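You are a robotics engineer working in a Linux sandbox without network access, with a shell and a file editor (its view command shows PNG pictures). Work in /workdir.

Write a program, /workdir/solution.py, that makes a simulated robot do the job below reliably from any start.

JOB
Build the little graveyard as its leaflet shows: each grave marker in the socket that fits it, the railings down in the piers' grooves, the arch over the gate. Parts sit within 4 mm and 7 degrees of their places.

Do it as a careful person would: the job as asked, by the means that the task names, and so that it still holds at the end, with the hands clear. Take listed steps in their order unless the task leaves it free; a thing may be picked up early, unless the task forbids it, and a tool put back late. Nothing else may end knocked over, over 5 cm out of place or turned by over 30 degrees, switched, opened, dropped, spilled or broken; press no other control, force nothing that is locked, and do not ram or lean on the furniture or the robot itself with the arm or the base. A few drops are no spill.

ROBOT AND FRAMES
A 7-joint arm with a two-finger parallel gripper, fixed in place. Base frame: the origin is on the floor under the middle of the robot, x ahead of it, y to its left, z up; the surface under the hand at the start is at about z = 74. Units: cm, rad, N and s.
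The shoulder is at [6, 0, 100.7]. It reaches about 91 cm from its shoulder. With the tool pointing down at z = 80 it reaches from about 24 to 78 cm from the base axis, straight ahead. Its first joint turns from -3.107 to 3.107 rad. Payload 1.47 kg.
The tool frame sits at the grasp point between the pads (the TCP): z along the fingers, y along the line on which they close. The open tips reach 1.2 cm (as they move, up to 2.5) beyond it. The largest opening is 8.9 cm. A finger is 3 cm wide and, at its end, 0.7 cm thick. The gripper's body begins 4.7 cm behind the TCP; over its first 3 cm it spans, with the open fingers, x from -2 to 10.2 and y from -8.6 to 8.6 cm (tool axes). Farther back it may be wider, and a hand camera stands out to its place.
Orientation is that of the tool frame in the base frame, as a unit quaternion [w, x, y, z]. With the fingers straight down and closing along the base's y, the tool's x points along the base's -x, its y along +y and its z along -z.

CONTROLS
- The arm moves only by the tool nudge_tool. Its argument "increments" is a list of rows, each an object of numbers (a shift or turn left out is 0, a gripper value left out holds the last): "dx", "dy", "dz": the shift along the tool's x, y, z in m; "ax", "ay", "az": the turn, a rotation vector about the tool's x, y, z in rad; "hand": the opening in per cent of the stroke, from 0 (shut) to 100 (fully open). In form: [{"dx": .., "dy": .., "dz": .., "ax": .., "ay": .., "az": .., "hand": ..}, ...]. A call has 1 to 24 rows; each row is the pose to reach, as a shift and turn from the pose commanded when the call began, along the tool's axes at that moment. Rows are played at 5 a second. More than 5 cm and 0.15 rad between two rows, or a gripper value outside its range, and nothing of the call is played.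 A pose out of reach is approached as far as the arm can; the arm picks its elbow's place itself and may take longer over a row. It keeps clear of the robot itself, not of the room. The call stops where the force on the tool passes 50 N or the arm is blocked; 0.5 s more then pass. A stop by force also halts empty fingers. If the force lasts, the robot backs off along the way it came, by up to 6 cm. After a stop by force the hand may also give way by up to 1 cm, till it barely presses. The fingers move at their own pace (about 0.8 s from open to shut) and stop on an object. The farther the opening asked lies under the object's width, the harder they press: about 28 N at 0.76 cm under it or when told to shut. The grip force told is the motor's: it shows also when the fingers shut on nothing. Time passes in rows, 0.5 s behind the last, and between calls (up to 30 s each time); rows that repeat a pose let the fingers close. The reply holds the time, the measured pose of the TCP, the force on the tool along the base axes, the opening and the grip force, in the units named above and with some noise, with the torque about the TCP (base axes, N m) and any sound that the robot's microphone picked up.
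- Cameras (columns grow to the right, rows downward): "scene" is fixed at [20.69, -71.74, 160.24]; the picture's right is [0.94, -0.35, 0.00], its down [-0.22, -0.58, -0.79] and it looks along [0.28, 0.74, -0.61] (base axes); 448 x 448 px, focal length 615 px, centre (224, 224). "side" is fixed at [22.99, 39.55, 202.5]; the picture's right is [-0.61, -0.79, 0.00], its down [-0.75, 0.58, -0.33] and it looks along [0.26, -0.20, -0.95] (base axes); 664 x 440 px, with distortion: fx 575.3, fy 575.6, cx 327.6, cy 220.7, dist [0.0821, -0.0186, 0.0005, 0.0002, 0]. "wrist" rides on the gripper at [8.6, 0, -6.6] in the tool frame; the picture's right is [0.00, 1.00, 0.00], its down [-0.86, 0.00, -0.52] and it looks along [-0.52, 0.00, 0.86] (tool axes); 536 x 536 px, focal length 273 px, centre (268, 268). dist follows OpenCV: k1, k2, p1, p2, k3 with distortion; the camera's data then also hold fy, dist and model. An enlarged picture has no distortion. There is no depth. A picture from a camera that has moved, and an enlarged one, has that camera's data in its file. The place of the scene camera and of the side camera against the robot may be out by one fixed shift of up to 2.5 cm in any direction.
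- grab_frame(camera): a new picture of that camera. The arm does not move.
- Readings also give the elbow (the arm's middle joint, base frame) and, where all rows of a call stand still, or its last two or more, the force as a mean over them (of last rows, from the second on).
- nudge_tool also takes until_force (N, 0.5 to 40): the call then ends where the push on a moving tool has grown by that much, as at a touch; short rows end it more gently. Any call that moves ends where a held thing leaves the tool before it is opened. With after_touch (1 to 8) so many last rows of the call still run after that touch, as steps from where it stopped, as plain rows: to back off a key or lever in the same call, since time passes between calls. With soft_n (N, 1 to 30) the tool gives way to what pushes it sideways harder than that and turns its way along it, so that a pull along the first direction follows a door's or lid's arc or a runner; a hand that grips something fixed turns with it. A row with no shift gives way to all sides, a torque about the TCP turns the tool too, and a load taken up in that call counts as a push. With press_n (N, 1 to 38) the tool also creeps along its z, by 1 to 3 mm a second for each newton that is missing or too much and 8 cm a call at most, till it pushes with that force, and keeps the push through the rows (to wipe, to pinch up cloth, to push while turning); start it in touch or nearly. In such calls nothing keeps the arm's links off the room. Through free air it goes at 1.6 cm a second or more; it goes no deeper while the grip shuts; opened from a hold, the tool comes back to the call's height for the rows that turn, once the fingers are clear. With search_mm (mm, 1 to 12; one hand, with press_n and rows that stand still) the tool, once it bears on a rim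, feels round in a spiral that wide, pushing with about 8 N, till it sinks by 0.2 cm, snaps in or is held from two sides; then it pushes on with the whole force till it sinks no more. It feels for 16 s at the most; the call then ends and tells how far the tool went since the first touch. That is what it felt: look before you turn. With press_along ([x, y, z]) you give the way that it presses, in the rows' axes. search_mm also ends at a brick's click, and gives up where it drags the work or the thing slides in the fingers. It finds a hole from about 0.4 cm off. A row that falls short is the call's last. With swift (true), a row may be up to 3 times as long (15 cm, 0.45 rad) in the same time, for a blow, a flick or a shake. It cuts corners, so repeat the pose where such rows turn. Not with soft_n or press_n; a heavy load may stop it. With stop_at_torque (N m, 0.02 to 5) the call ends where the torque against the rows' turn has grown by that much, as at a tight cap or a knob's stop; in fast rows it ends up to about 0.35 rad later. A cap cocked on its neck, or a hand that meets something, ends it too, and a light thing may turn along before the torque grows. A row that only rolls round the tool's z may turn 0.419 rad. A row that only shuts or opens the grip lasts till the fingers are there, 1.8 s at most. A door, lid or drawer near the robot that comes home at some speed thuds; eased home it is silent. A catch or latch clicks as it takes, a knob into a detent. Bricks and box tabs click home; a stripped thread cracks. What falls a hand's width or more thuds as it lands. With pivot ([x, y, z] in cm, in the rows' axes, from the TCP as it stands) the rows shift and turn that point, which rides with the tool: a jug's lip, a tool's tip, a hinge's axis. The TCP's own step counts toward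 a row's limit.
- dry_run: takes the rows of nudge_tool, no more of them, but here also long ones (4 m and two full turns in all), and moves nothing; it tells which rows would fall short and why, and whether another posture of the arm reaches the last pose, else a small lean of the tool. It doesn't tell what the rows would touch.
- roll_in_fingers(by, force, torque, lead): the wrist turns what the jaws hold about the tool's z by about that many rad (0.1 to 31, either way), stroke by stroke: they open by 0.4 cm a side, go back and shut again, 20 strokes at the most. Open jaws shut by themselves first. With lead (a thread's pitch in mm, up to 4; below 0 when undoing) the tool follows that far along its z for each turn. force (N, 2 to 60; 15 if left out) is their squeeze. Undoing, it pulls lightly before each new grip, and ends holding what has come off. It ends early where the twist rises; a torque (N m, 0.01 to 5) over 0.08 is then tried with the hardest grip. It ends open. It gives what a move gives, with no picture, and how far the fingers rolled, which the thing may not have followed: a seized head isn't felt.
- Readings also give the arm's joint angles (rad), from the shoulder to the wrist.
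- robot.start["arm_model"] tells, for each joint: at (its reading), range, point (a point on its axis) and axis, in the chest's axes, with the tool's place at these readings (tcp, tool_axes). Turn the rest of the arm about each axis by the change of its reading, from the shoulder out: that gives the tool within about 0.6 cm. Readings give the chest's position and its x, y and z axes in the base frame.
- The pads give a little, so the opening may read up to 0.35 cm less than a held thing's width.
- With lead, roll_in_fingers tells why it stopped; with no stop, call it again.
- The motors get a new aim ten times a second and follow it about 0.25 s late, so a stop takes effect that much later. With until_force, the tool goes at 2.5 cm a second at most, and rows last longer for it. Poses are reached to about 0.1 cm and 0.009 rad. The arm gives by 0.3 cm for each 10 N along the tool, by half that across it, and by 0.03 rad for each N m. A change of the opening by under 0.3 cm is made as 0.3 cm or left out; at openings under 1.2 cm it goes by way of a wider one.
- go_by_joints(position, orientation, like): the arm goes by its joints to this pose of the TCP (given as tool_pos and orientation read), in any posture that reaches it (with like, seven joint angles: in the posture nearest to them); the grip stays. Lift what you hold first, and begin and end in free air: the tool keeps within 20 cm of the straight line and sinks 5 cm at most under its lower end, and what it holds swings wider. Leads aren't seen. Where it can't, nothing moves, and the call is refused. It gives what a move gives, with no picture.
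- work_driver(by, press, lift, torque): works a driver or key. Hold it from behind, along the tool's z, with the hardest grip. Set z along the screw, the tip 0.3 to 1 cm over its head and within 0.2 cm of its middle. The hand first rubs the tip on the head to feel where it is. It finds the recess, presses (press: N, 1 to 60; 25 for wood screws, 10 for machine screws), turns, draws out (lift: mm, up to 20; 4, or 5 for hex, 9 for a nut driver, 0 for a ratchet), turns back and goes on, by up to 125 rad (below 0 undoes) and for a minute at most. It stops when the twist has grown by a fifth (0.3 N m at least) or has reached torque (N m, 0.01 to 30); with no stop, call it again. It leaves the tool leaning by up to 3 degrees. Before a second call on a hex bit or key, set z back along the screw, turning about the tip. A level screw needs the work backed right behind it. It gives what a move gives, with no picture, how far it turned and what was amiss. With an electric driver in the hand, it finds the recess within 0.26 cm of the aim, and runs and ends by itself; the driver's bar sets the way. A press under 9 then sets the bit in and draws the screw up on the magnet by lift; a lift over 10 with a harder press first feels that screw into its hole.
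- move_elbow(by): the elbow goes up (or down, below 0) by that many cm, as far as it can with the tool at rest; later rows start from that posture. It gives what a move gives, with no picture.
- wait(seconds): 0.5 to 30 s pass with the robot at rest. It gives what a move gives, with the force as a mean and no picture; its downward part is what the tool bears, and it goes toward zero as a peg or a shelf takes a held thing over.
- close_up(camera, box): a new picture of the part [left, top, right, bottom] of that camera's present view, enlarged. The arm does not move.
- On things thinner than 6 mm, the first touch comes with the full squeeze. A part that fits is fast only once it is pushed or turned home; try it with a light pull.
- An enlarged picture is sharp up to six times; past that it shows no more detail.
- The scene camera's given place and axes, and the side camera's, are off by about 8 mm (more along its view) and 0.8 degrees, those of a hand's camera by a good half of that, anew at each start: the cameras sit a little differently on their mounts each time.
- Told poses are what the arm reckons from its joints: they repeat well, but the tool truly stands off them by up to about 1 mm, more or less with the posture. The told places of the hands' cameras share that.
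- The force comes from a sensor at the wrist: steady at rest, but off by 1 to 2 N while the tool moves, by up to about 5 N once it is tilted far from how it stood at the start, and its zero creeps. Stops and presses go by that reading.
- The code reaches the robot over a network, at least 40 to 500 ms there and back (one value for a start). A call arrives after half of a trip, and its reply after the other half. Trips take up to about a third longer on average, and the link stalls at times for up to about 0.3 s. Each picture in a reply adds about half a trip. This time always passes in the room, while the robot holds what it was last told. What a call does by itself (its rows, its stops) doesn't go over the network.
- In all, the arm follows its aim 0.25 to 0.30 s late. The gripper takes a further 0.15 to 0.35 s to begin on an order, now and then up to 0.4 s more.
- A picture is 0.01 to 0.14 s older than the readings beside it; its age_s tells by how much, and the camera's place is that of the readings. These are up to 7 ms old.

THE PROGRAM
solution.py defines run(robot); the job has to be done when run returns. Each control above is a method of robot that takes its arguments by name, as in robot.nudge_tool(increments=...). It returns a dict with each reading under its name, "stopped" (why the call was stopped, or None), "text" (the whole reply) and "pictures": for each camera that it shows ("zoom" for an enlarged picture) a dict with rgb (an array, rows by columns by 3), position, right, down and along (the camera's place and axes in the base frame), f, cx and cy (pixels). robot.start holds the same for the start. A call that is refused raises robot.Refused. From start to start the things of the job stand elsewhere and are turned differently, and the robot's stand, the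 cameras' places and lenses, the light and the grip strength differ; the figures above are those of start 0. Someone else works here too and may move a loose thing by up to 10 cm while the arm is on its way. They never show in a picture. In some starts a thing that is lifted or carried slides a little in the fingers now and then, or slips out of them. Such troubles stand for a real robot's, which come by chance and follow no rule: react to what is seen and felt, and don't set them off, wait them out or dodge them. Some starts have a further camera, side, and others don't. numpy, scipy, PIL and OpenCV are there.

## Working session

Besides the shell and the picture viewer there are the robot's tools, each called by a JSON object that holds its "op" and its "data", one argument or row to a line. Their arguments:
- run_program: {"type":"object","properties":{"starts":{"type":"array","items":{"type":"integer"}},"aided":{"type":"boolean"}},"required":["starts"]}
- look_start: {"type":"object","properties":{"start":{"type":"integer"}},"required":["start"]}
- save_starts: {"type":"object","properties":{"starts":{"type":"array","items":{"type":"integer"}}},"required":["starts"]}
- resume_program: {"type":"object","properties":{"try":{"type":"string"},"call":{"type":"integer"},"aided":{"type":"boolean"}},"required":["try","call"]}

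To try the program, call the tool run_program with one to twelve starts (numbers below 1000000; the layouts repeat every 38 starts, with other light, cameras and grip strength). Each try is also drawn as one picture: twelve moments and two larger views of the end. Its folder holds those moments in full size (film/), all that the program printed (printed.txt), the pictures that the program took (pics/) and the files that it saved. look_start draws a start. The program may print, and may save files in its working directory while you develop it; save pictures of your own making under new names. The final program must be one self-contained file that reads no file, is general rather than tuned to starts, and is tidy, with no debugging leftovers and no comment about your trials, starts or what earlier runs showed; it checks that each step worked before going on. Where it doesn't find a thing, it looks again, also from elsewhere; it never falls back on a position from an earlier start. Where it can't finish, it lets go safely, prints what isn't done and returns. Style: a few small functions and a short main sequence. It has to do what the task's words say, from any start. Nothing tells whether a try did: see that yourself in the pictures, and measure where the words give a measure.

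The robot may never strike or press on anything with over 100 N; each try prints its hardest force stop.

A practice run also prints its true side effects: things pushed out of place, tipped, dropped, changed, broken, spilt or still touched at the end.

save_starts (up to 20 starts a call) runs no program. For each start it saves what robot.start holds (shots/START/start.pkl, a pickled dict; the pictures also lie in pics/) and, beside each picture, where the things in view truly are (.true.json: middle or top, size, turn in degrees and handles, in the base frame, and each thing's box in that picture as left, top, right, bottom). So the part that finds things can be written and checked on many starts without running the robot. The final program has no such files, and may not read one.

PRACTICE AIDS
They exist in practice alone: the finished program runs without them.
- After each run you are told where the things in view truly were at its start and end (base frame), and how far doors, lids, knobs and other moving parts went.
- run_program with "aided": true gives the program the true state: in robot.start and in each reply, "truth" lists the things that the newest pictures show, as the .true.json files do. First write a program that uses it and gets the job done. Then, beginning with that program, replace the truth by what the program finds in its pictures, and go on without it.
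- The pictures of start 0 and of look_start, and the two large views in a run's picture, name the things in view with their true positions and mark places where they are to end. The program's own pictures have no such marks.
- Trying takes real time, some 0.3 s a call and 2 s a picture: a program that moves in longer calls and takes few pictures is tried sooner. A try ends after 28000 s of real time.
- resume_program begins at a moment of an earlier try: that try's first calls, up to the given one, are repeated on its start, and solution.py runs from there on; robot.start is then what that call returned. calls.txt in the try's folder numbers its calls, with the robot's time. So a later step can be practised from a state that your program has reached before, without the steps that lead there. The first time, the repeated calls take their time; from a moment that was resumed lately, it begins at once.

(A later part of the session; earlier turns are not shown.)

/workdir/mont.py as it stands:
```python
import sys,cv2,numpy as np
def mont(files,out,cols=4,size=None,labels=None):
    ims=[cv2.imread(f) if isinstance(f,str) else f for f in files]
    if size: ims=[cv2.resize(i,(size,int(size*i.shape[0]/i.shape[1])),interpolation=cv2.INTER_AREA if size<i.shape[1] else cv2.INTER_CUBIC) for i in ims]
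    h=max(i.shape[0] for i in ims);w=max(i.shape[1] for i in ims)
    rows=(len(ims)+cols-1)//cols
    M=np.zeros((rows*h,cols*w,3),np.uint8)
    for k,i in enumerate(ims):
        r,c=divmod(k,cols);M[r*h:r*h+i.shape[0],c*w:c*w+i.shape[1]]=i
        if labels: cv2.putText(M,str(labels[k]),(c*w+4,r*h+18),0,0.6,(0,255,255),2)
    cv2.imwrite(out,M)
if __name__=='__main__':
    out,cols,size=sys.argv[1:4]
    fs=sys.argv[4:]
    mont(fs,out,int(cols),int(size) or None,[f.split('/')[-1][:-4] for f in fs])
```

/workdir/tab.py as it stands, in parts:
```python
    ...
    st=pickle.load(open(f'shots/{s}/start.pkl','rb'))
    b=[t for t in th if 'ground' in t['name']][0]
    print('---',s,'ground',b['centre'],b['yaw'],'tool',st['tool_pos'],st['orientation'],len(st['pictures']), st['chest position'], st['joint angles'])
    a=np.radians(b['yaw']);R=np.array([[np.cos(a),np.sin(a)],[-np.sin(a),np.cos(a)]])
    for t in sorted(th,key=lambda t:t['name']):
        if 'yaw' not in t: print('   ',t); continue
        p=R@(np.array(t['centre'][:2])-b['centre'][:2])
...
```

```bash
cd /workdir; python3 - <<'E'
import re
s=open('tab.py').read()
s=s.replace("""    b=[t for t in th if 'ground' in t['name']][0]
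""","""    b=[t for t in th if 'ground' in t['name']]
    if not b:
        b=dict([t for t in th if 'board' in t['name']][0]); b['centre']=[b['centre'][0]-6,b['centre'][1],0]
    else: b=b[0]
""")
open('tab.py','w').write(s)
E
python3 tab.py > tab.txt; grep -- --- tab.txt | cut -c1-130; grep FIX tab.txt; grep "{" tab.txt|cut -c1-100; for n in cross headstone obelisk arch; do grep $n tab.txt | cut -c24-72,92-120 > v/$n.txt; done; paste <(cut -c1-49 v/cross.txt) <(cut -c1-49 v/headstone.txt) <(cut -c1-49 v/obelisk.txt) <(cut -c1-49 v/arch.txt) | tr -s ' '; grep -v "tilt 0" tab.txt | grep tilt; grep -o "size.*tilt" tab.txt | sort | uniq -c
```

```text
--- 0 ground [55.8, 17.0, 76.2] -90.0 tool [45.27, 28.33, 100.06] [0.0, -0.001, 1.0, 0.0] 3 [0.0, -0.0, 100.7] [0.578, 0.028, 0.04
--- 1 ground [60.8, -13.0, 76.2] -90.0 tool [42.82, -14.94, 105.27] [0.001, -0.001, 1.0, 0.0] 3 [-0.01, -0.0, 100.69] [-1.791, -0.
--- 2 ground [60.8, -8.0, 76.2] -90.0 tool [37.65, -26.91, 108.44] [0.0, -0.001, 1.0, 0.0] 3 [0.0, 0.01, 100.7] [-0.623, -0.213, -
--- 3 ground [60.8, 2.0, 76.2] -90.0 tool [46.24, -22.61, 100.19] [0.0, -0.001, 1.0, 0.0] 3 [0.0, -0.0, 100.71] [-0.508, -0.047, -
--- 4 ground [55.8, -13.0, 76.2] -90.0 tool [35.51, -25.08, 109.96] [0.0, 0.0, 1.0, 0.0] 3 [0.02, 0.01, 100.69] [-0.677, -0.304, -
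--- 5 ground [60.8, -13.0, 76.2] -90.0 tool [45.82, -13.58, 101.04] [0.0, -0.001, 1.0, 0.0] 3 [0.01, -0.01, 100.68] [-0.726, -0.20
    {'name': 'tea towel', 'centre': [59.8, -45.3, 76.0], 'corners': [[52.2, -55.2, 75.9], [66.2, -55
 10.9 -16.2 yaw -99 abs [39.6, 6.1, 78.1] s	 29.2 14.6 yaw 53 abs [70.4, -12.2, 78.3]	 2.8 17.3 yaw -86 abs [73.1, 14.2, 79.8] 	 12.6 17.3 yaw -62 abs [73.1, 4.4, 78.0] s
 14.7 -23.3 yaw 39 abs [37.5, -27.7, 78.1]	 23.6 3.1 yaw 63 abs [63.9, -36.6, 78.3]	 -12.1 20.2 yaw 103 abs [81.0, -0.9, 79.8] 	 10.3 16.8 yaw -156 abs [77.6, -23.3, 78.0]
 -2.2 -14.5 yaw 89 abs [46.3, -5.8, 78.1] 	 23.3 11.2 yaw 74 abs [72.0, -31.3, 78.3]	 -1.3 17.8 yaw 91 abs [78.6, -6.7, 79.8] 	 12.5 11.3 yaw 3 abs [72.1, -20.5, 78.0]
 24.8 0.3 yaw 47 abs [61.1, -22.8, 79.0]	 32.2 10.9 yaw 62 abs [71.7, -30.2, 78.3]	 11.5 11.9 yaw -61 abs [72.7, -9.5, 79.8] 	 19.1 14.7 yaw -113 abs [75.5, -17.1, 78.0]
 6.3 -24.4 yaw -123 abs [31.4, -19.3, 78.1]	 23.4 4.4 yaw -114 abs [60.2, -36.4, 78.3]	 -4.5 17.1 yaw 156 abs [72.9, -8.5, 79.8] 	 9.2 15.5 yaw 64 abs [71.3, -22.2, 78.0]
 17.5 -20.0 yaw 47 abs [40.8, -30.5, 78.1]	 24.1 4.6 yaw -80 abs [65.4, -37.1, 78.3]	 -0.7 19.5 yaw 138 abs [80.3, -12.3, 79.8]	 18.1 18.5 yaw -26 abs [79.3, -31.1, 78.0]
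      6 size [3.0, 2.6, 9.8] tilt
      6 size [3.6, 1.2, 6.8] tilt
      6 size [4.0, 1.6, 8.2] tilt
      6 size [9.2, 2.0, 6.3] tiltTraceback (most recent call last):
  File "/workdir/tab.py", line 17, in <module>
    b=dict([t for t in th if 'board' in t['name']][0]); b['centre']=[b['centre'][0]-6,b['centre'][1],0]
           ~~~~~~~~~~~~~~~~~~~~~~~~~~~~~~~~~~~~~~~^^^
IndexError: list index out of range
```

```bash
cd /workdir; cat shots/6/pics/000_scene.true.json | cut -c1-3000; ls shots/6/pics
```

```text
{"time_s": 0.0, "things": [{"name": "short corner pier", "centre": [51.3, 37.5, 79.0], "size": [2.0, 2.0, 8.2], "yaw": -90.0, "tilt": 0, "foot_top_z": [74.9, 83.1], "box": [89, 199, 108, 228]}, {"name": "tall gate pier", "centre": [60.8, 45.5, 80.3], "size": [2.0, 2.0, 10.9], "yaw": 0.0, "tilt": 0, "foot_top_z": [74.9, 85.8], "box": [101, 147, 121, 184]}, {"name": "tall gate pier", "centre": [60.3, -1.5, 80.3], "size": [2.0, 2.0, 10.9], "yaw": -90.0, "tilt": 0, "foot_top_z": [74.9, 85.8], "box": [263, 283, 283, 321]}, {"name": "short corner pier", "centre": [51.8, 45.0, 79.0], "size": [2.0, 2.0, 8.2], "yaw": 0.0, "tilt": 0, "foot_top_z": [74.9, 83.1], "box": [70, 179, 89, 207]}, {"name": "fence railing", "centre": [69.3, 38.5, 77.4], "size": [6.5, 0.5, 5.0], "yaw": -90.0, "tilt": 0, "foot_top_z": [74.9, 79.9], "box": [152, 158, 175, 186]}, {"name": "fence railing", "centre": [69.3, 26.5, 77.4], "size": [6.5, 0.5, 5.0], "yaw": -90.0, "tilt": 0, "foot_top_z": [74.9, 79.9], "box": [189, 186, 212, 215]}, {"name": "graveyard gate", "centre": [69.3, 15.5, 78.6], "size": [4.7, 0.5, 7.4], "yaw": -90.0, "tilt": 0, "foot_top_z": [74.9, 82.3], "box": [228, 209, 248, 243]}, {"name": "gate arch", "centre": [68.0, -1.9, 78.0], "size": [9.2, 2.0, 6.3], "yaw": -25.0, "tilt": 0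, "foot_top_z": [74.9, 81.2], "box": [280, 273, 323, 305]}, {"name": "round headstone", "centre": [72.1, -12.3, 78.3], "size": [3.6, 1.2, 6.8], "yaw": 100.0, "tilt": 0, "foot_top_z": [74.9, 81.7], "box": [348, 292, 373, 320]}, {"name": "pointed obelisk", "centre": [74.7, 27.5, 79.8], "size": [3.0, 2.6, 9.8], "yaw": 35.0, "tilt": 0, "foot_top_z": [74.9, 84.7], "box": [209, 163, 222, 197]}, {"name": "grave cross", "centre": [40.8, 4.5, 78.1], "size": [4.0, 1.6, 8.2], "yaw": -51.0, "tilt": 0, "foot_top_z": [74.0, 82.2], "box": [152, 348, 178, 374]}]}
000_scene.json
000_scene.png
000_scene.true.json
000_side.json
000_side.png
000_side.true.json
000_wrist.json
000_wrist.png
000_wrist.true.json
```

```bash
cd /workdir; python3 - <<'E'
import re
s=open('tab.py').read()
s=s.replace("""[t for t in th if 'board' in t['name']][0]); b['centre']=[b['centre'][0]-6,b['centre'][1],0]""","""[t for t in th if 'graveyard gate' in t['name']][0]); b['centre']=[b['centre'][0]-13.5,b['centre'][1]+1.5,0]""")
open('tab.py','w').write(s)
E
python3 tab.py > tab.txt; grep -- --- tab.txt | cut -c1-100; grep FIX tab.txt; grep "{" tab.txt|cut -c1-70; for n in cross headstone obelisk arch; do grep $n tab.txt | cut -c24-50 > v/$n.txt; done; paste <(seq 0 37) v/cross.txt v/headstone.txt v/obelisk.txt v/arch.txt ; grep -v "tilt 0" tab.txt | grep tilt; grep -o "size.*tilt" tab.txt | sort | uniq -c
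```

```text
--- 0 ground [55.8, 17.0, 76.2] -90.0 tool [45.27, 28.33, 100.06] [0.0, -0.001, 1.0, 0.0] 3 [0.0, -0
--- 1 ground [60.8, -13.0, 76.2] -90.0 tool [42.82, -14.94, 105.27] [0.001, -0.001, 1.0, 0.0] 3 [-0.
--- 2 ground [60.8, -8.0, 76.2] -90.0 tool [37.65, -26.91, 108.44] [0.0, -0.001, 1.0, 0.0] 3 [0.0, 0
--- 3 ground [60.8, 2.0, 76.2] -90.0 tool [46.24, -22.61, 100.19] [0.0, -0.001, 1.0, 0.0] 3 [0.0, -0
--- 4 ground [55.8, -13.0, 76.2] -90.0 tool [35.51, -25.08, 109.96] [0.0, 0.0, 1.0, 0.0] 3 [0.02, 0.
--- 5 ground [60.8, -13.0, 76.2] -90.0 tool [45.82, -13.58, 101.04] [0.0, -0.001, 1.0, 0.0] 3 [0.01,
--- 6 ground [55.8, 17.0, 0] -90.0 tool [25.38, 33.75, 106.58] [0.0, 0.0, 1.0, 0.0] 3 [0.0, -0.01, 1
--- 7 ground [60.8, -18.0, 76.2] -90.0 tool [42.8, -17.62, 106.84] [0.0, 0.0, 1.0, 0.0] 3 [-0.02, 0.
--- 8 ground [55.8, -3.0, 76.2] -90.0 tool [42.63, 15.88, 103.17] [0.001, 0.0, 1.0, 0.0] 3 [0.02, -0
--- 9 ground [55.8, -8.0, 76.2] -90.0 tool [46.15, 3.53, 104.84] [0.0, -0.001, 1.0, 0.001] 3 [-0.01,
--- 10 ground [60.8, -8.0, 0] -90.0 tool [30.61, -27.89, 107.67] [0.0, 0.001, 1.0, 0.0] 3 [-0.01, -0
--- 11 ground [55.8, -3.0, 76.2] -90.0 tool [45.65, 27.69, 101.58] [0.0, 0.0, 1.0, 0.0] 3 [0.01, 0.0
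--- 12 ground [55.8, 7.0, 76.2] -90.0 tool [46.2, 26.86, 101.37] [0.002, -0.002, 1.0, -0.002] 3 [-0.
--- 13 ground [55.8, -13.0, 0] -90.0 tool [33.49, 14.3, 104.13] [0.0, -0.001, 1.0, 0.0] 3 [-0.0, -0.
--- 14 ground [55.8, -3.0, 76.2] -90.0 tool [41.46, -5.58, 105.02] [0.0, -0.001, 1.0, 0.0] 3 [0.0, 0
--- 15 ground [55.8, 17.0, 76.2] -90.0 tool [46.03, 27.07, 99.45] [0.0, -0.001, 1.0, 0.0] 3 [-0.01, 
--- 16 ground [55.8, -3.0, 76.2] -90.0 tool [46.21, 2.13, 104.8] [0.0, 0.003, 1.0, 0.0] 3 [0.0, 0.01
--- 17 ground [55.8, 7.0, 76.2] -90.0 tool [46.46, -26.39, 102.35] [0.0, 0.0, 1.0, 0.0] 3 [0.01, 0.0
--- 18 ground [55.8, -3.0, 76.2] -90.0 tool [41.58, -6.69, 101.63] [0.0, -0.001, 1.0, 0.0] 3 [0.01, 
--- 19 ground [60.8, -8.0, 76.2] -90.0 tool [43.26, -13.44, 108.93] [0.0, -0.001, 1.0, 0.0] 3 [0.0, 
--- 20 ground [55.8, -3.0, 76.2] -90.0 tool [39.1, -5.17, 108.81] [0.0, -0.001, 1.0, 0.0] 3 [-0.02, 
--- 21 ground [55.8, 7.0, 76.2] -90.0 tool [45.45, 8.85, 99.41] [0.0, 0.0, 1.0, 0.0] 3 [-0.02, 0.01,
--- 22 ground [55.8, -13.0, 76.2] -90.0 tool [37.06, 14.58, 99.85] [0.0, -0.001, 1.0, 0.0] 3 [-0.0, 
--- 23 ground [55.8, 7.0, 76.2] -90.0 tool [44.37, -13.18, 99.12] [0.0, 0.0, 1.0, 0.0] 3 [-0.02, 0.0
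--- 24 ground [55.8, -3.0, 0] -90.0 tool [27.26, -27.82, 107.47] [0.0, 0.001, 1.0, 0.001] 3 [0.0, 0.
--- 25 ground [55.8, -3.0, 76.2] -90.0 tool [46.02, 4.82, 100.02] [0.0, -0.001, 1.0, 0.001] 3 [0.0, 
--- 26 ground [55.8, -23.0, 76.2] -90.0 tool [28.07, -42.1, 105.08] [0.0, -0.001, 1.0, 0.0] 3 [-0.0,
--- 27 ground [55.8, -13.0, 76.2] -90.0 tool [40.64, -22.19, 103.62] [0.0, 0.0, 1.0, 0.0] 3 [0.02, -
--- 28 ground [55.8, -8.0, 76.2] -90.0 tool [39.27, -24.45, 105.58] [0.0, -0.001, 1.0, 0.001] 3 [0.0
--- 29 ground [55.8, -13.0, 76.2] -90.0 tool [27.39, -25.76, 107.97] [0.0, 0.0, 1.0, 0.0] 3 [-0.0, 0
--- 30 ground [55.8, 17.0, 76.2] -90.0 tool [42.37, 10.16, 107.93] [0.0, 0.001, 1.0, 0.001] 3 [0.01,
--- 31 ground [55.8, -3.0, 76.2] -90.0 tool [41.31, -3.76, 110.1] [0.0, 0.0, 1.0, 0.0] 3 [-0.01, 0.0
--- 32 ground [60.8, -18.0, 76.2] -90.0 tool [43.2, -17.73, 108.21] [0.0, 0.0, 1.0, 0.0] 3 [0.01, -0
--- 33 ground [60.8, -8.0, 0] -90.0 tool [28.75, -27.79, 101.18] [0.0, 0.0, 1.0, 0.0] 3 [-0.01, -0.0
--- 34 ground [55.8, -8.0, 76.2] -90.0 tool [41.78, -4.13, 106.65] [0.0, -0.002, 1.0, 0.0] 3 [0.0, 0
--- 35 ground [55.8, -3.0, 76.2] -90.0 tool [38.51, -7.07, 106.65] [0.0, 0.0, 1.0, 0.0] 3 [0.02, 0.0
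--- 36 ground [55.8, -3.0, 76.2] -90.0 tool [36.17, 2.26, 109.12] [0.001, -0.002, 1.0, -0.003] 3 [0.
--- 37 ground [55.8, -3.0, 76.2] -90.0 tool [44.09, -20.45, 108.82] [0.0, 0.001, 1.0, 0.0] 3 [0.01, 
FIX ('fence railing', np.float64(-21.5), np.float64(13.5), 0.0, (6.5, 0.5, 5.0), (74.9, 79.9)) 38
FIX ('fence railing', np.float64(-9.5), np.float64(13.5), 0.0, (6.5, 0.5, 5.0), (74.9, 79.9)) 38
FIX ('graveyard gate', np.float64(1.5), np.float64(13.5), 0.0, (4.7, 0.5, 7.4), (74.9, 82.3)) 38
FIX ('graveyard ground', np.float64(0.0), np.float64(0.0), 0.0, (26.0, 16.0, 2.6), (74.9, 77.5)) 33
FIX ('little graveyard board', np.float64(0.0), np.float64(6.0), 0.0, (66.0, 30.0, 2.1), (74.0, 76.1)) 28
FIX ('short corner pier', np.float64(-20.5), np.float64(-4.5), 0.0, (2.0, 2.0, 8.2), (74.9, 83.1)) 38
FIX ('short corner pier', np.float64(-28.0), np.float64(-4.0), 90.0, (2.0, 2.0, 8.2), (74.9, 83.1)) 38
FIX ('tall gate pier', np.float64(-28.5), np.float64(5.0), 90.0, (2.0, 2.0, 10.9), (74.9, 85.8)) 38
FIX ('tall gate pier', np.float64(18.5), np.float64(4.5), 0.0, (2.0, 2.0, 10.9), (74.9, 85.8)) 38
    {'name': 'tea towel', 'centre': [59.8, -45.3, 76.0], 'corners': [[
    {'name': 'tea towel', 'centre': [54.8, -40.3, 76.0], 'corners': [[
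    {'name': 'tea towel', 'centre': [54.8, -40.3, 76.0], 'corners': [[
0	   10.9  -16.2 yaw    -99 a	   29.2   14.6 yaw     53 a	    2.8   17.3 yaw    -86 a	   12.6   17.3 yaw    -62 a
1	   14.7  -23.3 yaw     39 a	   23.6    3.1 yaw     63 a	  -12.1   20.2 yaw    103 a	   10.3   16.8 yaw   -156 a
2	   -2.2  -14.5 yaw     89 a	   23.3   11.2 yaw     74 a	   -1.3   17.8 yaw     91 a	   12.5   11.3 yaw      3 a
3	   24.8    0.3 yaw     47 a	   32.2   10.9 yaw     62 a	   11.5   11.9 yaw    -61 a	   19.1   14.7 yaw   -113 a
4	    6.3  -24.4 yaw   -123 a	   23.4    4.4 yaw   -114 a	   -4.5   17.1 yaw    156 a	    9.2   15.5 yaw     64 a
5	   17.5  -20.0 yaw     47 a	   24.1    4.6 yaw    -80 a	   -0.7   19.5 yaw    138 a	   18.1   18.5 yaw    -26 a
6	   12.5  -15.0 yaw     39 a	   29.3   16.3 yaw   -170 a	  -10.5   18.9 yaw    125 a	   18.9   12.2 yaw     65 a
7	   29.7   -3.8 yaw    150 a	   32.0    6.7 yaw     86 a	  -17.7   10.3 yaw     88 a	   21.8   12.0 yaw     42 a
8	   18.8   -1.7 yaw     81 a	   27.2    7.3 yaw   -142 a	   10.4   19.7 yaw     29 a	   19.2    9.6 yaw     -3 a
9	   21.5   -8.2 yaw    -19 a	   29.3   14.3 yaw     70 a	  -16.2    5.1 yaw    -57 a	    3.1   19.5 yaw     15 a
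10	    3.2  -13.7 yaw    -51 a	   24.3    2.1 yaw    -30 a	   -9.4   18.9 yaw   -170 a	    9.8   15.3 yaw     59 a
11	   30.7   -7.8 yaw    -27 a	   29.3   14.4 yaw    -45 a	  -12.1   17.9 yaw    150 a	   17.6   13.1 yaw    -71 a
12	   -5.6  -17.1 yaw     88 a	   24.1   14.5 yaw    144 a	  -17.8    7.1 yaw    122 a	    9.7   15.7 yaw     53 a
13	   -2.2  -19.7 yaw      0 a	   28.7    1.3 yaw     68 a	  -16.8    2.5 yaw     82 a	   12.3   14.7 yaw    -27 a
14	   30.4   -8.9 yaw     74 a	   29.3   14.9 yaw     84 a	   -7.8   17.9 yaw    154 a	   19.8   20.3 yaw      6 a
15	    7.0  -15.1 yaw    -90 a	   26.8   16.9 yaw    -15 a	  -21.3    6.9 yaw     48 a	   16.2   18.0 yaw   -147 a
16	   26.3   -6.8 yaw    -69 a	   23.3    5.7 yaw     56 a	   -9.8   18.3 yaw    160 a	    9.7   16.1 yaw   -127 a
17	   -4.4  -18.3 yaw    156 a	   27.5    9.9 yaw    110 a	   -2.2   17.1 yaw     58 a	    7.9   14.4 yaw    -83 a
18	   14.7  -16.6 yaw    134 a	   23.1    6.0 yaw   -163 a	   -0.5   19.1 yaw    -64 a	   18.9   15.5 yaw   -113 a
19	   26.7  -17.6 yaw   -130 a	   23.4   11.4 yaw   -167 a	  -19.5    4.5 yaw     30 a	   -6.1   16.9 yaw   -174 a
20	   -7.6  -17.2 yaw     56 a	   23.1    8.4 yaw    100 a	  -16.4    5.1 yaw   -121 a	   11.0   16.1 yaw    115 a
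21	    0.5  -19.1 yaw    -19 a	   30.9   14.1 yaw   -151 a	  -22.0    5.4 yaw     36 a	   17.6   13.5 yaw   -135 a
22	   26.6   -1.0 yaw   -111 a	   22.1    4.1 yaw    -67 a	  -12.2   20.6 yaw     -1 a	   21.6   12.4 yaw    113 a
23	   -3.4  -15.0 yaw   -154 a	   25.8   18.8 yaw   -101 a	  -14.8   19.1 yaw    144 a	   13.8   18.0 yaw    -20 a
24	   30.9   -4.9 yaw    -91 a	   25.9   13.5 yaw     25 a	  -19.5    4.5 yaw     30 a	   12.6   18.7 yaw   -170 a
25	   18.7   -0.5 yaw   -134 a	   26.4   10.6 yaw    -69 a	   -5.1   17.3 yaw    106 a	   19.2   17.4 yaw    -29 a
26	   18.4   -7.8 yaw    127 a	   23.3    1.2 yaw    -13 a	  -19.5    4.5 yaw     30 a	    9.9   13.2 yaw    -37 a
27	   24.9   -1.4 yaw   -121 a	   24.2    6.4 yaw    -86 a	  -13.5   18.9 yaw   -119 a	   10.9   16.0 yaw    -71 a
28	    2.4  -15.8 yaw    162 a	   27.7   17.4 yaw    144 a	  -21.7    7.1 yaw     22 a	   12.4   12.7 yaw   -169 a
29	   17.0  -23.5 yaw     56 a	   28.9   15.1 yaw     53 a	  -16.6    4.6 yaw   -167 a	   19.9   14.4 yaw    -50 a
30	    8.6  -15.3 yaw   -122 a	   27.5   15.0 yaw   -175 a	  -19.5    4.5 yaw     30 a	    9.5   14.2 yaw    -91 a
31	   18.7   -6.5 yaw     75 a	   30.0   13.2 yaw   -173 a	  -21.5    2.4 yaw   -179 a	   14.1   17.0 yaw    -54 a
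32	   27.4   -5.6 yaw    -17 a	   22.8    6.8 yaw    106 a	  -21.3    2.2 yaw    107 a	   11.0   15.9 yaw     87 a
33	   21.0  -13.7 yaw   -162 a	   32.3   12.7 yaw      7 a	  -18.1    2.1 yaw    -28 a	    0.6   19.8 yaw     -1 a
34	    3.5  -23.4 yaw    -73 a	   26.4    9.2 yaw   -103 a	    2.1   19.6 yaw     40 a	   20.3   17.9 yaw     17 a
35	   29.9   -4.7 yaw   -123 a	   29.8    1.4 yaw     19 a	  -19.5   20.5 yaw     87 a	   13.7   16.1 yaw   -120 a
36	    8.2  -15.6 yaw   -126 a	   30.4   12.6 yaw    167 a	  -15.4   17.0 yaw     93 a	   18.2   18.6 yaw    -32 a
37	   19.4   -3.0 yaw    -14 a	   30.1    4.3 yaw    -44 a	  -21.7   10.0 yaw     68 a	   16.9   15.7 yaw    178 a
   grave cross            26.7  -17.6 yaw   -130 abs [43.2, -34.7, 75.6] size [4.0, 1.6, 8.2] tilt 77 z [72.8, 78.5]
     38 size [3.0, 2.6, 9.8] tilt
     38 size [3.6, 1.2, 6.8] tilt
     38 size [4.0, 1.6, 8.2] tilt
     38 size [9.2, 2.0, 6.3] tilt
```

```bash
cd /workdir; cat > base.py <<'E'
import numpy as np, cv2, pickle
from scipy.spatial.transform import Rotation as Rot

def quat_R(q): return Rot.from_quat([q[1],q[2],q[3],q[0]]).as_matrix()
def Rz(a): return Rot.from_euler('z',a).as_matrix()
DOWN=np.diag([-1.,1.,-1.])
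def down(yaw=0.,pitch=0.):
    return Rz(yaw)@Rot.from_euler('y',-pitch).as_matrix()@DOWN

class Arm:
    def __init__(s,robot):
        s.r=robot; s.last=robot.start
        s.p=np.array(robot.start['tool_pos'],float); s.R=quat_R(robot.start['orientation']); s.n=0
    def rows(s,p,R,step=4.5,turn=0.14):
        d=s.R.T@(np.asarray(p,float)-s.p); w=Rot.from_matrix(s.R.T@R).as_rotvec()
        n=max(1,int(np.ceil(max(np.linalg.norm(d)/step,np.linalg.norm(w)/turn))))
        return d,w,n
    def move(s,p,R=None,hand=None,step=4.5,hold=1,**kw):
        R=s.R if R is None else R
        while True:
            d,w,n=s.rows(p,R,step)
            m=min(n,24-hold)
            rows=[]
            for i in range(1,m+1):
                a=d*i/n/100; b=w*i/n
                row=dict(dx=a[0],dy=a[1],dz=a[2],ax=b[0],ay=b[1],az=b[2])
                if hand is not None: row['hand']=hand
                rows.append({k:float(v) for k,v in row.items()})
            if m==n: rows+= [rows[-1]]*hold
            o=s.r.nudge_tool(increments=rows,**kw); s.last=o
            s.p=s.p+s.R@(d*m/n); s.R=s.R@Rot.from_rotvec(w*m/n).as_matrix()
            if o['stopped']:
                print('stopped',o['stopped']); s.p=np.array(o['tool_pos']); s.R=quat_R(o['orientation']); return o
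            if m==n: return o
    def save(s,name,o):
        pickle.dump({k:v for k,v in o.items()},open(name+'.pkl','wb'))
E
cat base.py > solution.py; cat >> solution.py <<'E'

def run(robot):
    a=Arm(robot)
    print(robot.start.get('truth'))
    o=robot.close_up(camera='scene',box=[280,60,448,300]); print(o['text']); print(o['pictures'].keys())
    o=a.move([60,10,102],down(0,0.5)); print(o['text']); print(o.keys(), o['pictures'].keys())
    o=robot.grab_frame(camera='wrist'); print(o['text'])
    for box in ([130,130,400,400],[130,250,270,390],[260,250,400,390],[130,120,270,260],[260,120,400,260]):
        o=robot.close_up(camera='wrist',box=box); print(o['text'])
    print({k:(v if k!='rgb' else v.shape) for k,v in o['pictures']['zoom'].items()})
    o=a.move([52,17,97],down(0,0)); print(o['text'])
    o=robot.grab_frame(camera='wrist'); print(o['text'])
    o=robot.close_up(camera='wrist',box=[130,130,400,400])
E
```

```text
(no output)
```

{"op": "run_program", "data": {
  "starts": [0],
  "aided": true
}}

```text
start 0: the program ran to its end; ended at 6 s after 11 calls; force stops 0; side effects: none; picture: runs/004_start0/film.png
truly, at the start (base frame, cm): short corner pier middle [51.3, 37.5, 79.0], turned -90.0 degrees; tall gate pier middle [60.8, 45.5, 80.3], turned 0.0 degrees; tall gate pier middle [60.3, -1.5, 80.3], turned -90.0 degrees; short corner pier middle [51.8, 45.0, 79.0], turned 0.0 degrees; fence railing middle [69.3, 38.5, 77.4], turned -90.0 degrees; fence railing middle [69.3, 26.5, 77.4], turned -90.0 degrees; graveyard gate middle [69.3, 15.5, 78.6], turned -90.0 degrees; gate arch middle [73.1, 4.4, 78.0], turned -152.0 degrees; round headstone middle [70.4, -12.2, 78.3], turned -37.0 degrees; pointed obelisk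 middle [73.1, 14.2, 79.8], turned -176.0 degrees; grave cross middle [39.6, 6.1, 78.1], turned 171.0 degrees; graveyard ground middle [55.8, 17.0, 76.2], turned -90.0 degrees; little graveyard board middle [61.8, 17.0, 75.0], turned -90.0 degrees
truly, at the end (base frame, cm): short corner pier middle [51.3, 37.5, 79.0], turned -90.0 degrees; tall gate pier middle [60.8, 45.5, 80.3], turned 0.0 degrees; tall gate pier middle [60.3, -1.5, 80.3], turned -90.0 degrees; short corner pier middle [51.8, 45.0, 79.0], turned 0.0 degrees; fence railing middle [69.3, 38.5, 77.4], turned -90.0 degrees; fence railing middle [69.3, 26.5, 77.4], turned -90.0 degrees; graveyard gate middle [69.3, 15.5, 78.6], turned -90.0 degrees; gate arch middle [73.1, 4.4, 78.0], turned -152.0 degrees; round headstone middle [70.4, -12.2, 78.3], turned -37.0 degrees; pointed obelisk middle [73.1, 14.2, 79.8], turned -176.0 degrees; grave cross middle [39.6, 6.1, 78.1], turned 171.0 degrees; graveyard ground middle [55.8, 17.0, 76.2], turned -90.0 degrees; little graveyard board middle [61.8, 17.0, 75.0], turned -90.0 degrees; little graveyard leaflet middle [88.8, 17.0, 87.3], turned -90.0 degrees
 [74.9, 82.3]}, {'name': 'gate arch', 'centre': [73.1, 4.4, 78.0], 'size': [9.2, 2.0, 6.3], 'yaw': -152.0, 'tilt': 0, 'foot_top_z': [74.9, 81.2]}, {'name': 'round headstone', 'centre': [70.4, -12.2, 78.3], 'size': [3.6, 1.2, 6.8], 'yaw': -37.0, 'tilt': 0, 'foot_top_z': [74.9, 81.7]}, {'name': 'pointed obelisk', 'centre': [73.1, 14.2, 79.8], 'size': [3.0, 2.6, 9.8], 'yaw': -176.0, 'tilt': 0, 'foot_top_z': [74.9, 84.7]}, {'name': 'grave cross', 'centre': [39.6, 6.1, 78.1], 'size': [4.0, 1.6, 8.2], 'yaw': 171.0, 'tilt': 0, 'foot_top_z': [74.0, 82.2]}, {'name': 'graveyard ground', 'centre': [55.8, 17.0,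 76.2], 'size': [26.0, 16.0, 2.6], 'yaw': -90.0, 'tilt': 0, 'foot_top_z': [74.9, 77.5]}, {'name': 'little graveyard board', 'centre': [61.8, 17.0, 75.0], 'size': [66.0, 30.0, 2.1], 'yaw': -90.0, 'tilt': 0, 'foot_top_z': [74.0, 76.1]}]
1.87 times; it has an f, cx and cy of its own
dict_keys(['zoom'])
t: 2.4
tool_pos: [59.94, 9.92, 102.03]
orientation: [0.247, -0.001, 0.969, -0.001]
wrist_force: [0.2, -0.8, -0.7]
ft_torque: [0.08, -0.02, 0.07]
width: 8.88
grasp_force: 0.0
joint angles: [0.367, -0.079, -0.159, 2.161, -0.204, 0.578, -2.794]
elbow: [8.99, 0.22, 130.29]
joints allow a turn about the tool's z of: [5.76, -0.175]
chest position: [0.0, -0.0, 100.7]
chest axes: [[1.0, 0.0, 0.0], [0.0, 1.0, 0.0], [0.0, 0.0, 1.0]]
dict_keys(['stopped', 'text', 't', 'tool_pos', 'orientation', 'wrist_force', 'ft_torque', 'width', 'grasp_force', 'joint angles', 'elbow', "joints allow a turn about the tool's z of", 'chest position', 'chest axes', 'truth', 'pictures']) dict_keys([])
taken
1.99 times; it has an f, cx and cy of its own
3.83 times; it has an f, cx and cy of its own
3.83 times; it has an f, cx and cy of its own
3.83 times; it has an f, cx and cy of its own
3.83 times; it has an f, cx and cy of its own
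{'position': array([ 49.39,   9.87, 103.81]), 'right': array([ 2.0e-04,  1.0e+00, -1.5e-03]), 'down': array([0.5031, 0.0012, 0.8642]), 'along': array([ 0.8642, -0.001 , -0.5031]), 'f': 1046.1, 'cx': 30.6, 'cy': 566.6, 'age_s': 0.031, 'rgb': (536, 536, 3)}
t: 5.5
tool_pos: [51.98, 17.03, 96.99]
orientation: [0.0, 0.0, 1.0, -0.001]
wrist_force: [0.1, 0.0, -0.1]
ft_torque: [0.0, 0.03, -0.01]
width: 8.88
grasp_force: 0.1
joint angles: [0.436, 0.068, -0.084, 1.951, 0.005, 1.122, -2.791]
elbow: [12.69, 2.7, 129.57]
joints allow a turn about the tool's z of: [5.76, -0.175]
chest position: [0.0, -0.0, 100.7]
chest axes: [[1.0, 0.0, 0.0], [0.0, 1.0, 0.0], [0.0, 0.0, 1.0]]
taken
```

```bash
cd /workdir; ls -R runs/004_start0 | head -60; cat runs/004_start0/calls.txt | cut -c1-200
```

```text
runs/004_start0:
calls.txt
film
film.png
pics
printed.txt
solution.py

runs/004_start0/film:
00_0s.png
01_0s.png
02_0s.png
03_6s.png
04_6s.png
05_6s.png
06_6s.png
07_6s.png
08_6s.png
09_6s.png
10_6s.png
11_6s.png

runs/004_start0/pics:
000_scene.json
000_scene.png
000_side.json
000_side.png
000_wrist.json
000_wrist.png
001_zoom.json
001_zoom.png
003_wrist.json
003_wrist.png
004_zoom.json
004_zoom.png
005_zoom.json
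005_zoom.png
006_zoom.json
006_zoom.png
007_zoom.json
007_zoom.png
008_zoom.json
008_zoom.png
011_wrist.json
011_wrist.png
012_zoom.json
012_zoom.png
1 0.1 s close_up
2 2.4 s nudge_tool
3 2.6 s grab_frame
4 2.8 s close_up
5 3.0 s close_up
6 3.2 s close_up
7 3.5 s close_up
8 3.8 s close_up
9 5.5 s nudge_tool
10 5.7 s grab_frame
11 5.9 s close_up
```

View /workdir/runs/004_start0/pics/003_wrist.png

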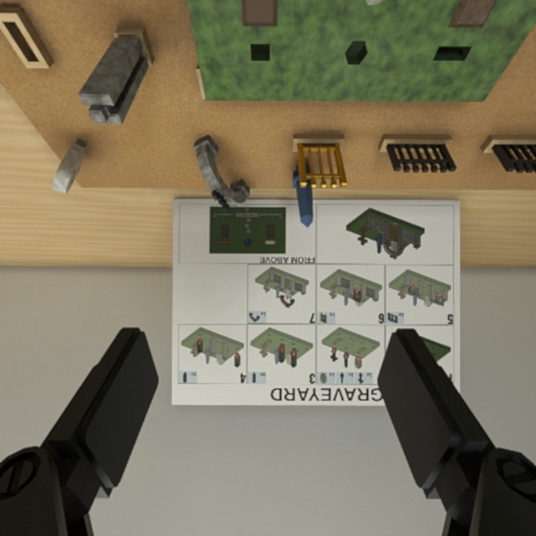

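View /workdir/runs/004_start0/pics/012_zoom.png

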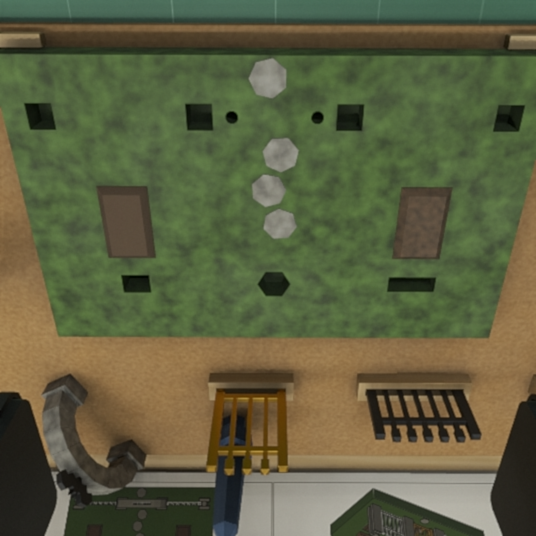

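View /workdir/runs/004_start0/film.png

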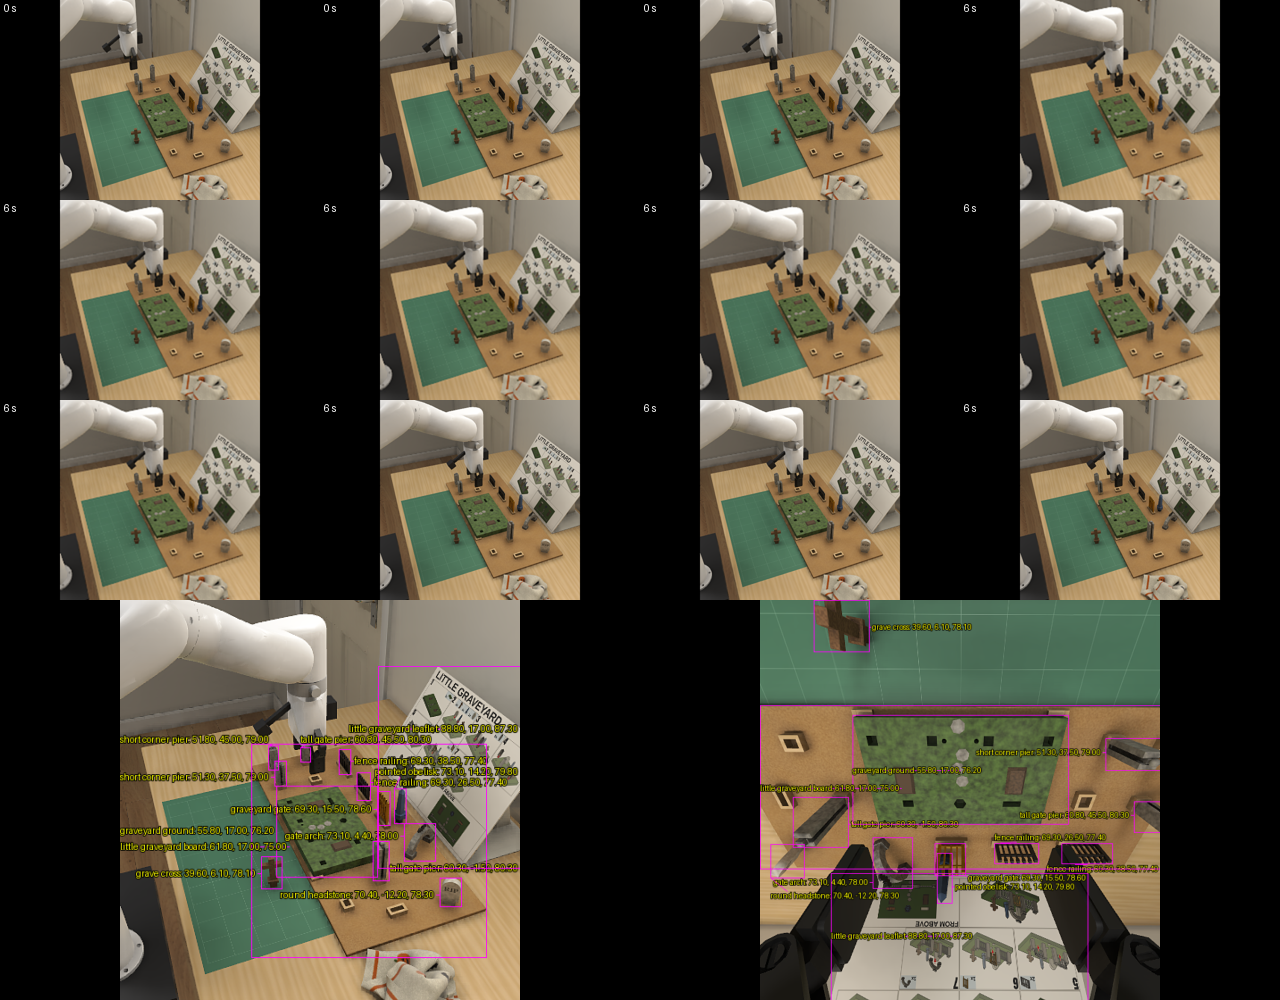

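```bash
cd /workdir; cat base.py > solution.py; cat >> solution.py <<'E'

def proj(c,P):
    d=np.asarray(P,float)-c['position']; z=d@c['along']
    return c['cx']+c['f']*(d@c['right'])/z, c['cy']+c['f']*(d@c['down'])/z
def zoom(robot,c,P,half):
    u,v=proj(c,P); z=(np.asarray(P)-c['position'])@c['along']; h=half*c['f']/z
    u=np.clip(u,h,536-h); v=np.clip(v,h,536-h)
    return robot.close_up(camera='wrist',box=[int(u-h),int(v-h),int(u-h)+int(2*h),int(v-h)+int(2*h)])
def run(robot):
    a=Arm(robot)
    o=a.move([60,17,102],down(0,0.5))
    o=a.move([70,17,94],down(0,0.6))
    o=robot.grab_frame(camera='wrist')
    c=o['pictures']['wrist']
    o=a.move([60,17,102],down(0,0.5))
    robot.grab_frame(camera='wrist')
    for y in (25,9):
        o=a.move([70,y,98],down(0,0.6))
        o=robot.grab_frame(camera='wrist')
        for r in range(3):
            for cc in range(2):
                robot.close_up(camera='wrist',box=[165+cc*100,165+r*90,270+cc*100,270+r*90])
E
```

```text
(no output)
```

{"op": "run_program", "data": {
  "starts": [0]
}}

```text
start 0: the program ran to its end; ended at 12 s after 21 calls; force stops 0; side effects: none; picture: runs/005_start0/film.png
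truly, at the start (base frame, cm): short corner pier middle [51.3, 37.5, 79.0], turned -90.0 degrees; tall gate pier middle [60.8, 45.5, 80.3], turned 0.0 degrees; tall gate pier middle [60.3, -1.5, 80.3], turned -90.0 degrees; short corner pier middle [51.8, 45.0, 79.0], turned 0.0 degrees; fence railing middle [69.3, 38.5, 77.4], turned -90.0 degrees; fence railing middle [69.3, 26.5, 77.4], turned -90.0 degrees; graveyard gate middle [69.3, 15.5, 78.6], turned -90.0 degrees; gate arch middle [73.1, 4.4, 78.0], turned -152.0 degrees; round headstone middle [70.4, -12.2, 78.3], turned -37.0 degrees; pointed obelisk middle [73.1, 14.2, 79.8], turned -176.0 degrees; grave cross middle [39.6, 6.1, 78.1], turned 171.0 degrees; graveyard ground middle [55.8, 17.0, 76.2], turned -90.0 degrees; little graveyard board middle [61.8, 17.0, 75.0], turned -90.0 degrees
truly, at the end (base frame, cm): short corner pier middle [51.3, 37.5, 79.0], turned -90.0 degrees; tall gate pier middle [60.8, 45.5, 80.3], turned 0.0 degrees; tall gate pier middle [60.3, -1.5, 80.3], turned -90.0 degrees; short corner pier middle [51.8, 45.0, 79.0], turned 0.0 degrees; fence railing middle [69.3, 38.5, 77.4], turned -90.0 degrees; fence railing middle [69.3, 26.5, 77.4], turned -90.0 degrees; graveyard gate middle [69.3, 15.5, 78.6], turned -90.0 degrees; gate arch middle [73.1, 4.4, 78.0], turned -152.0 degrees; round headstone middle [70.4, -12.2, 78.3], turned -37.0 degrees; pointed obelisk middle [73.1, 14.2, 79.8], turned -176.0 degrees; grave cross middle [39.6, 6.1, 78.1], turned 171.0 degrees; little graveyard leaflet middle [88.8, 17.0, 87.3], turned -90.0 degrees; little graveyard board middle [61.8, 17.0, 75.0], turned -90.0 degrees; graveyard ground middle [55.8, 17.0, 76.2], turned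 -90.0 degrees
```

```bash
cd /workdir; ls runs/005_start0/pics/*.png; python3 -c "
from mont import mont
import glob,cv2
fs=sorted(glob.glob('runs/005_start0/pics/*zoom.png'))
ims=[cv2.rotate(cv2.imread(f),cv2.ROTATE_180) for f in fs]
mont(ims[:6][::-1],'v/a.png',2)
mont(ims[6:][::-1],'v/b.png',2)
"
```

```text
runs/005_start0/pics/000_scene.png
runs/005_start0/pics/000_side.png
runs/005_start0/pics/000_wrist.png
runs/005_start0/pics/003_wrist.png
runs/005_start0/pics/006_wrist.png
runs/005_start0/pics/008_wrist.png
runs/005_start0/pics/009_zoom.png
runs/005_start0/pics/010_zoom.png
runs/005_start0/pics/011_zoom.png
runs/005_start0/pics/012_zoom.png
runs/005_start0/pics/013_zoom.png
runs/005_start0/pics/014_zoom.png
runs/005_start0/pics/017_wrist.png
runs/005_start0/pics/018_zoom.png
runs/005_start0/pics/019_zoom.png
runs/005_start0/pics/020_zoom.png
runs/005_start0/pics/021_zoom.png
runs/005_start0/pics/022_zoom.png
runs/005_start0/pics/023_zoom.png
```

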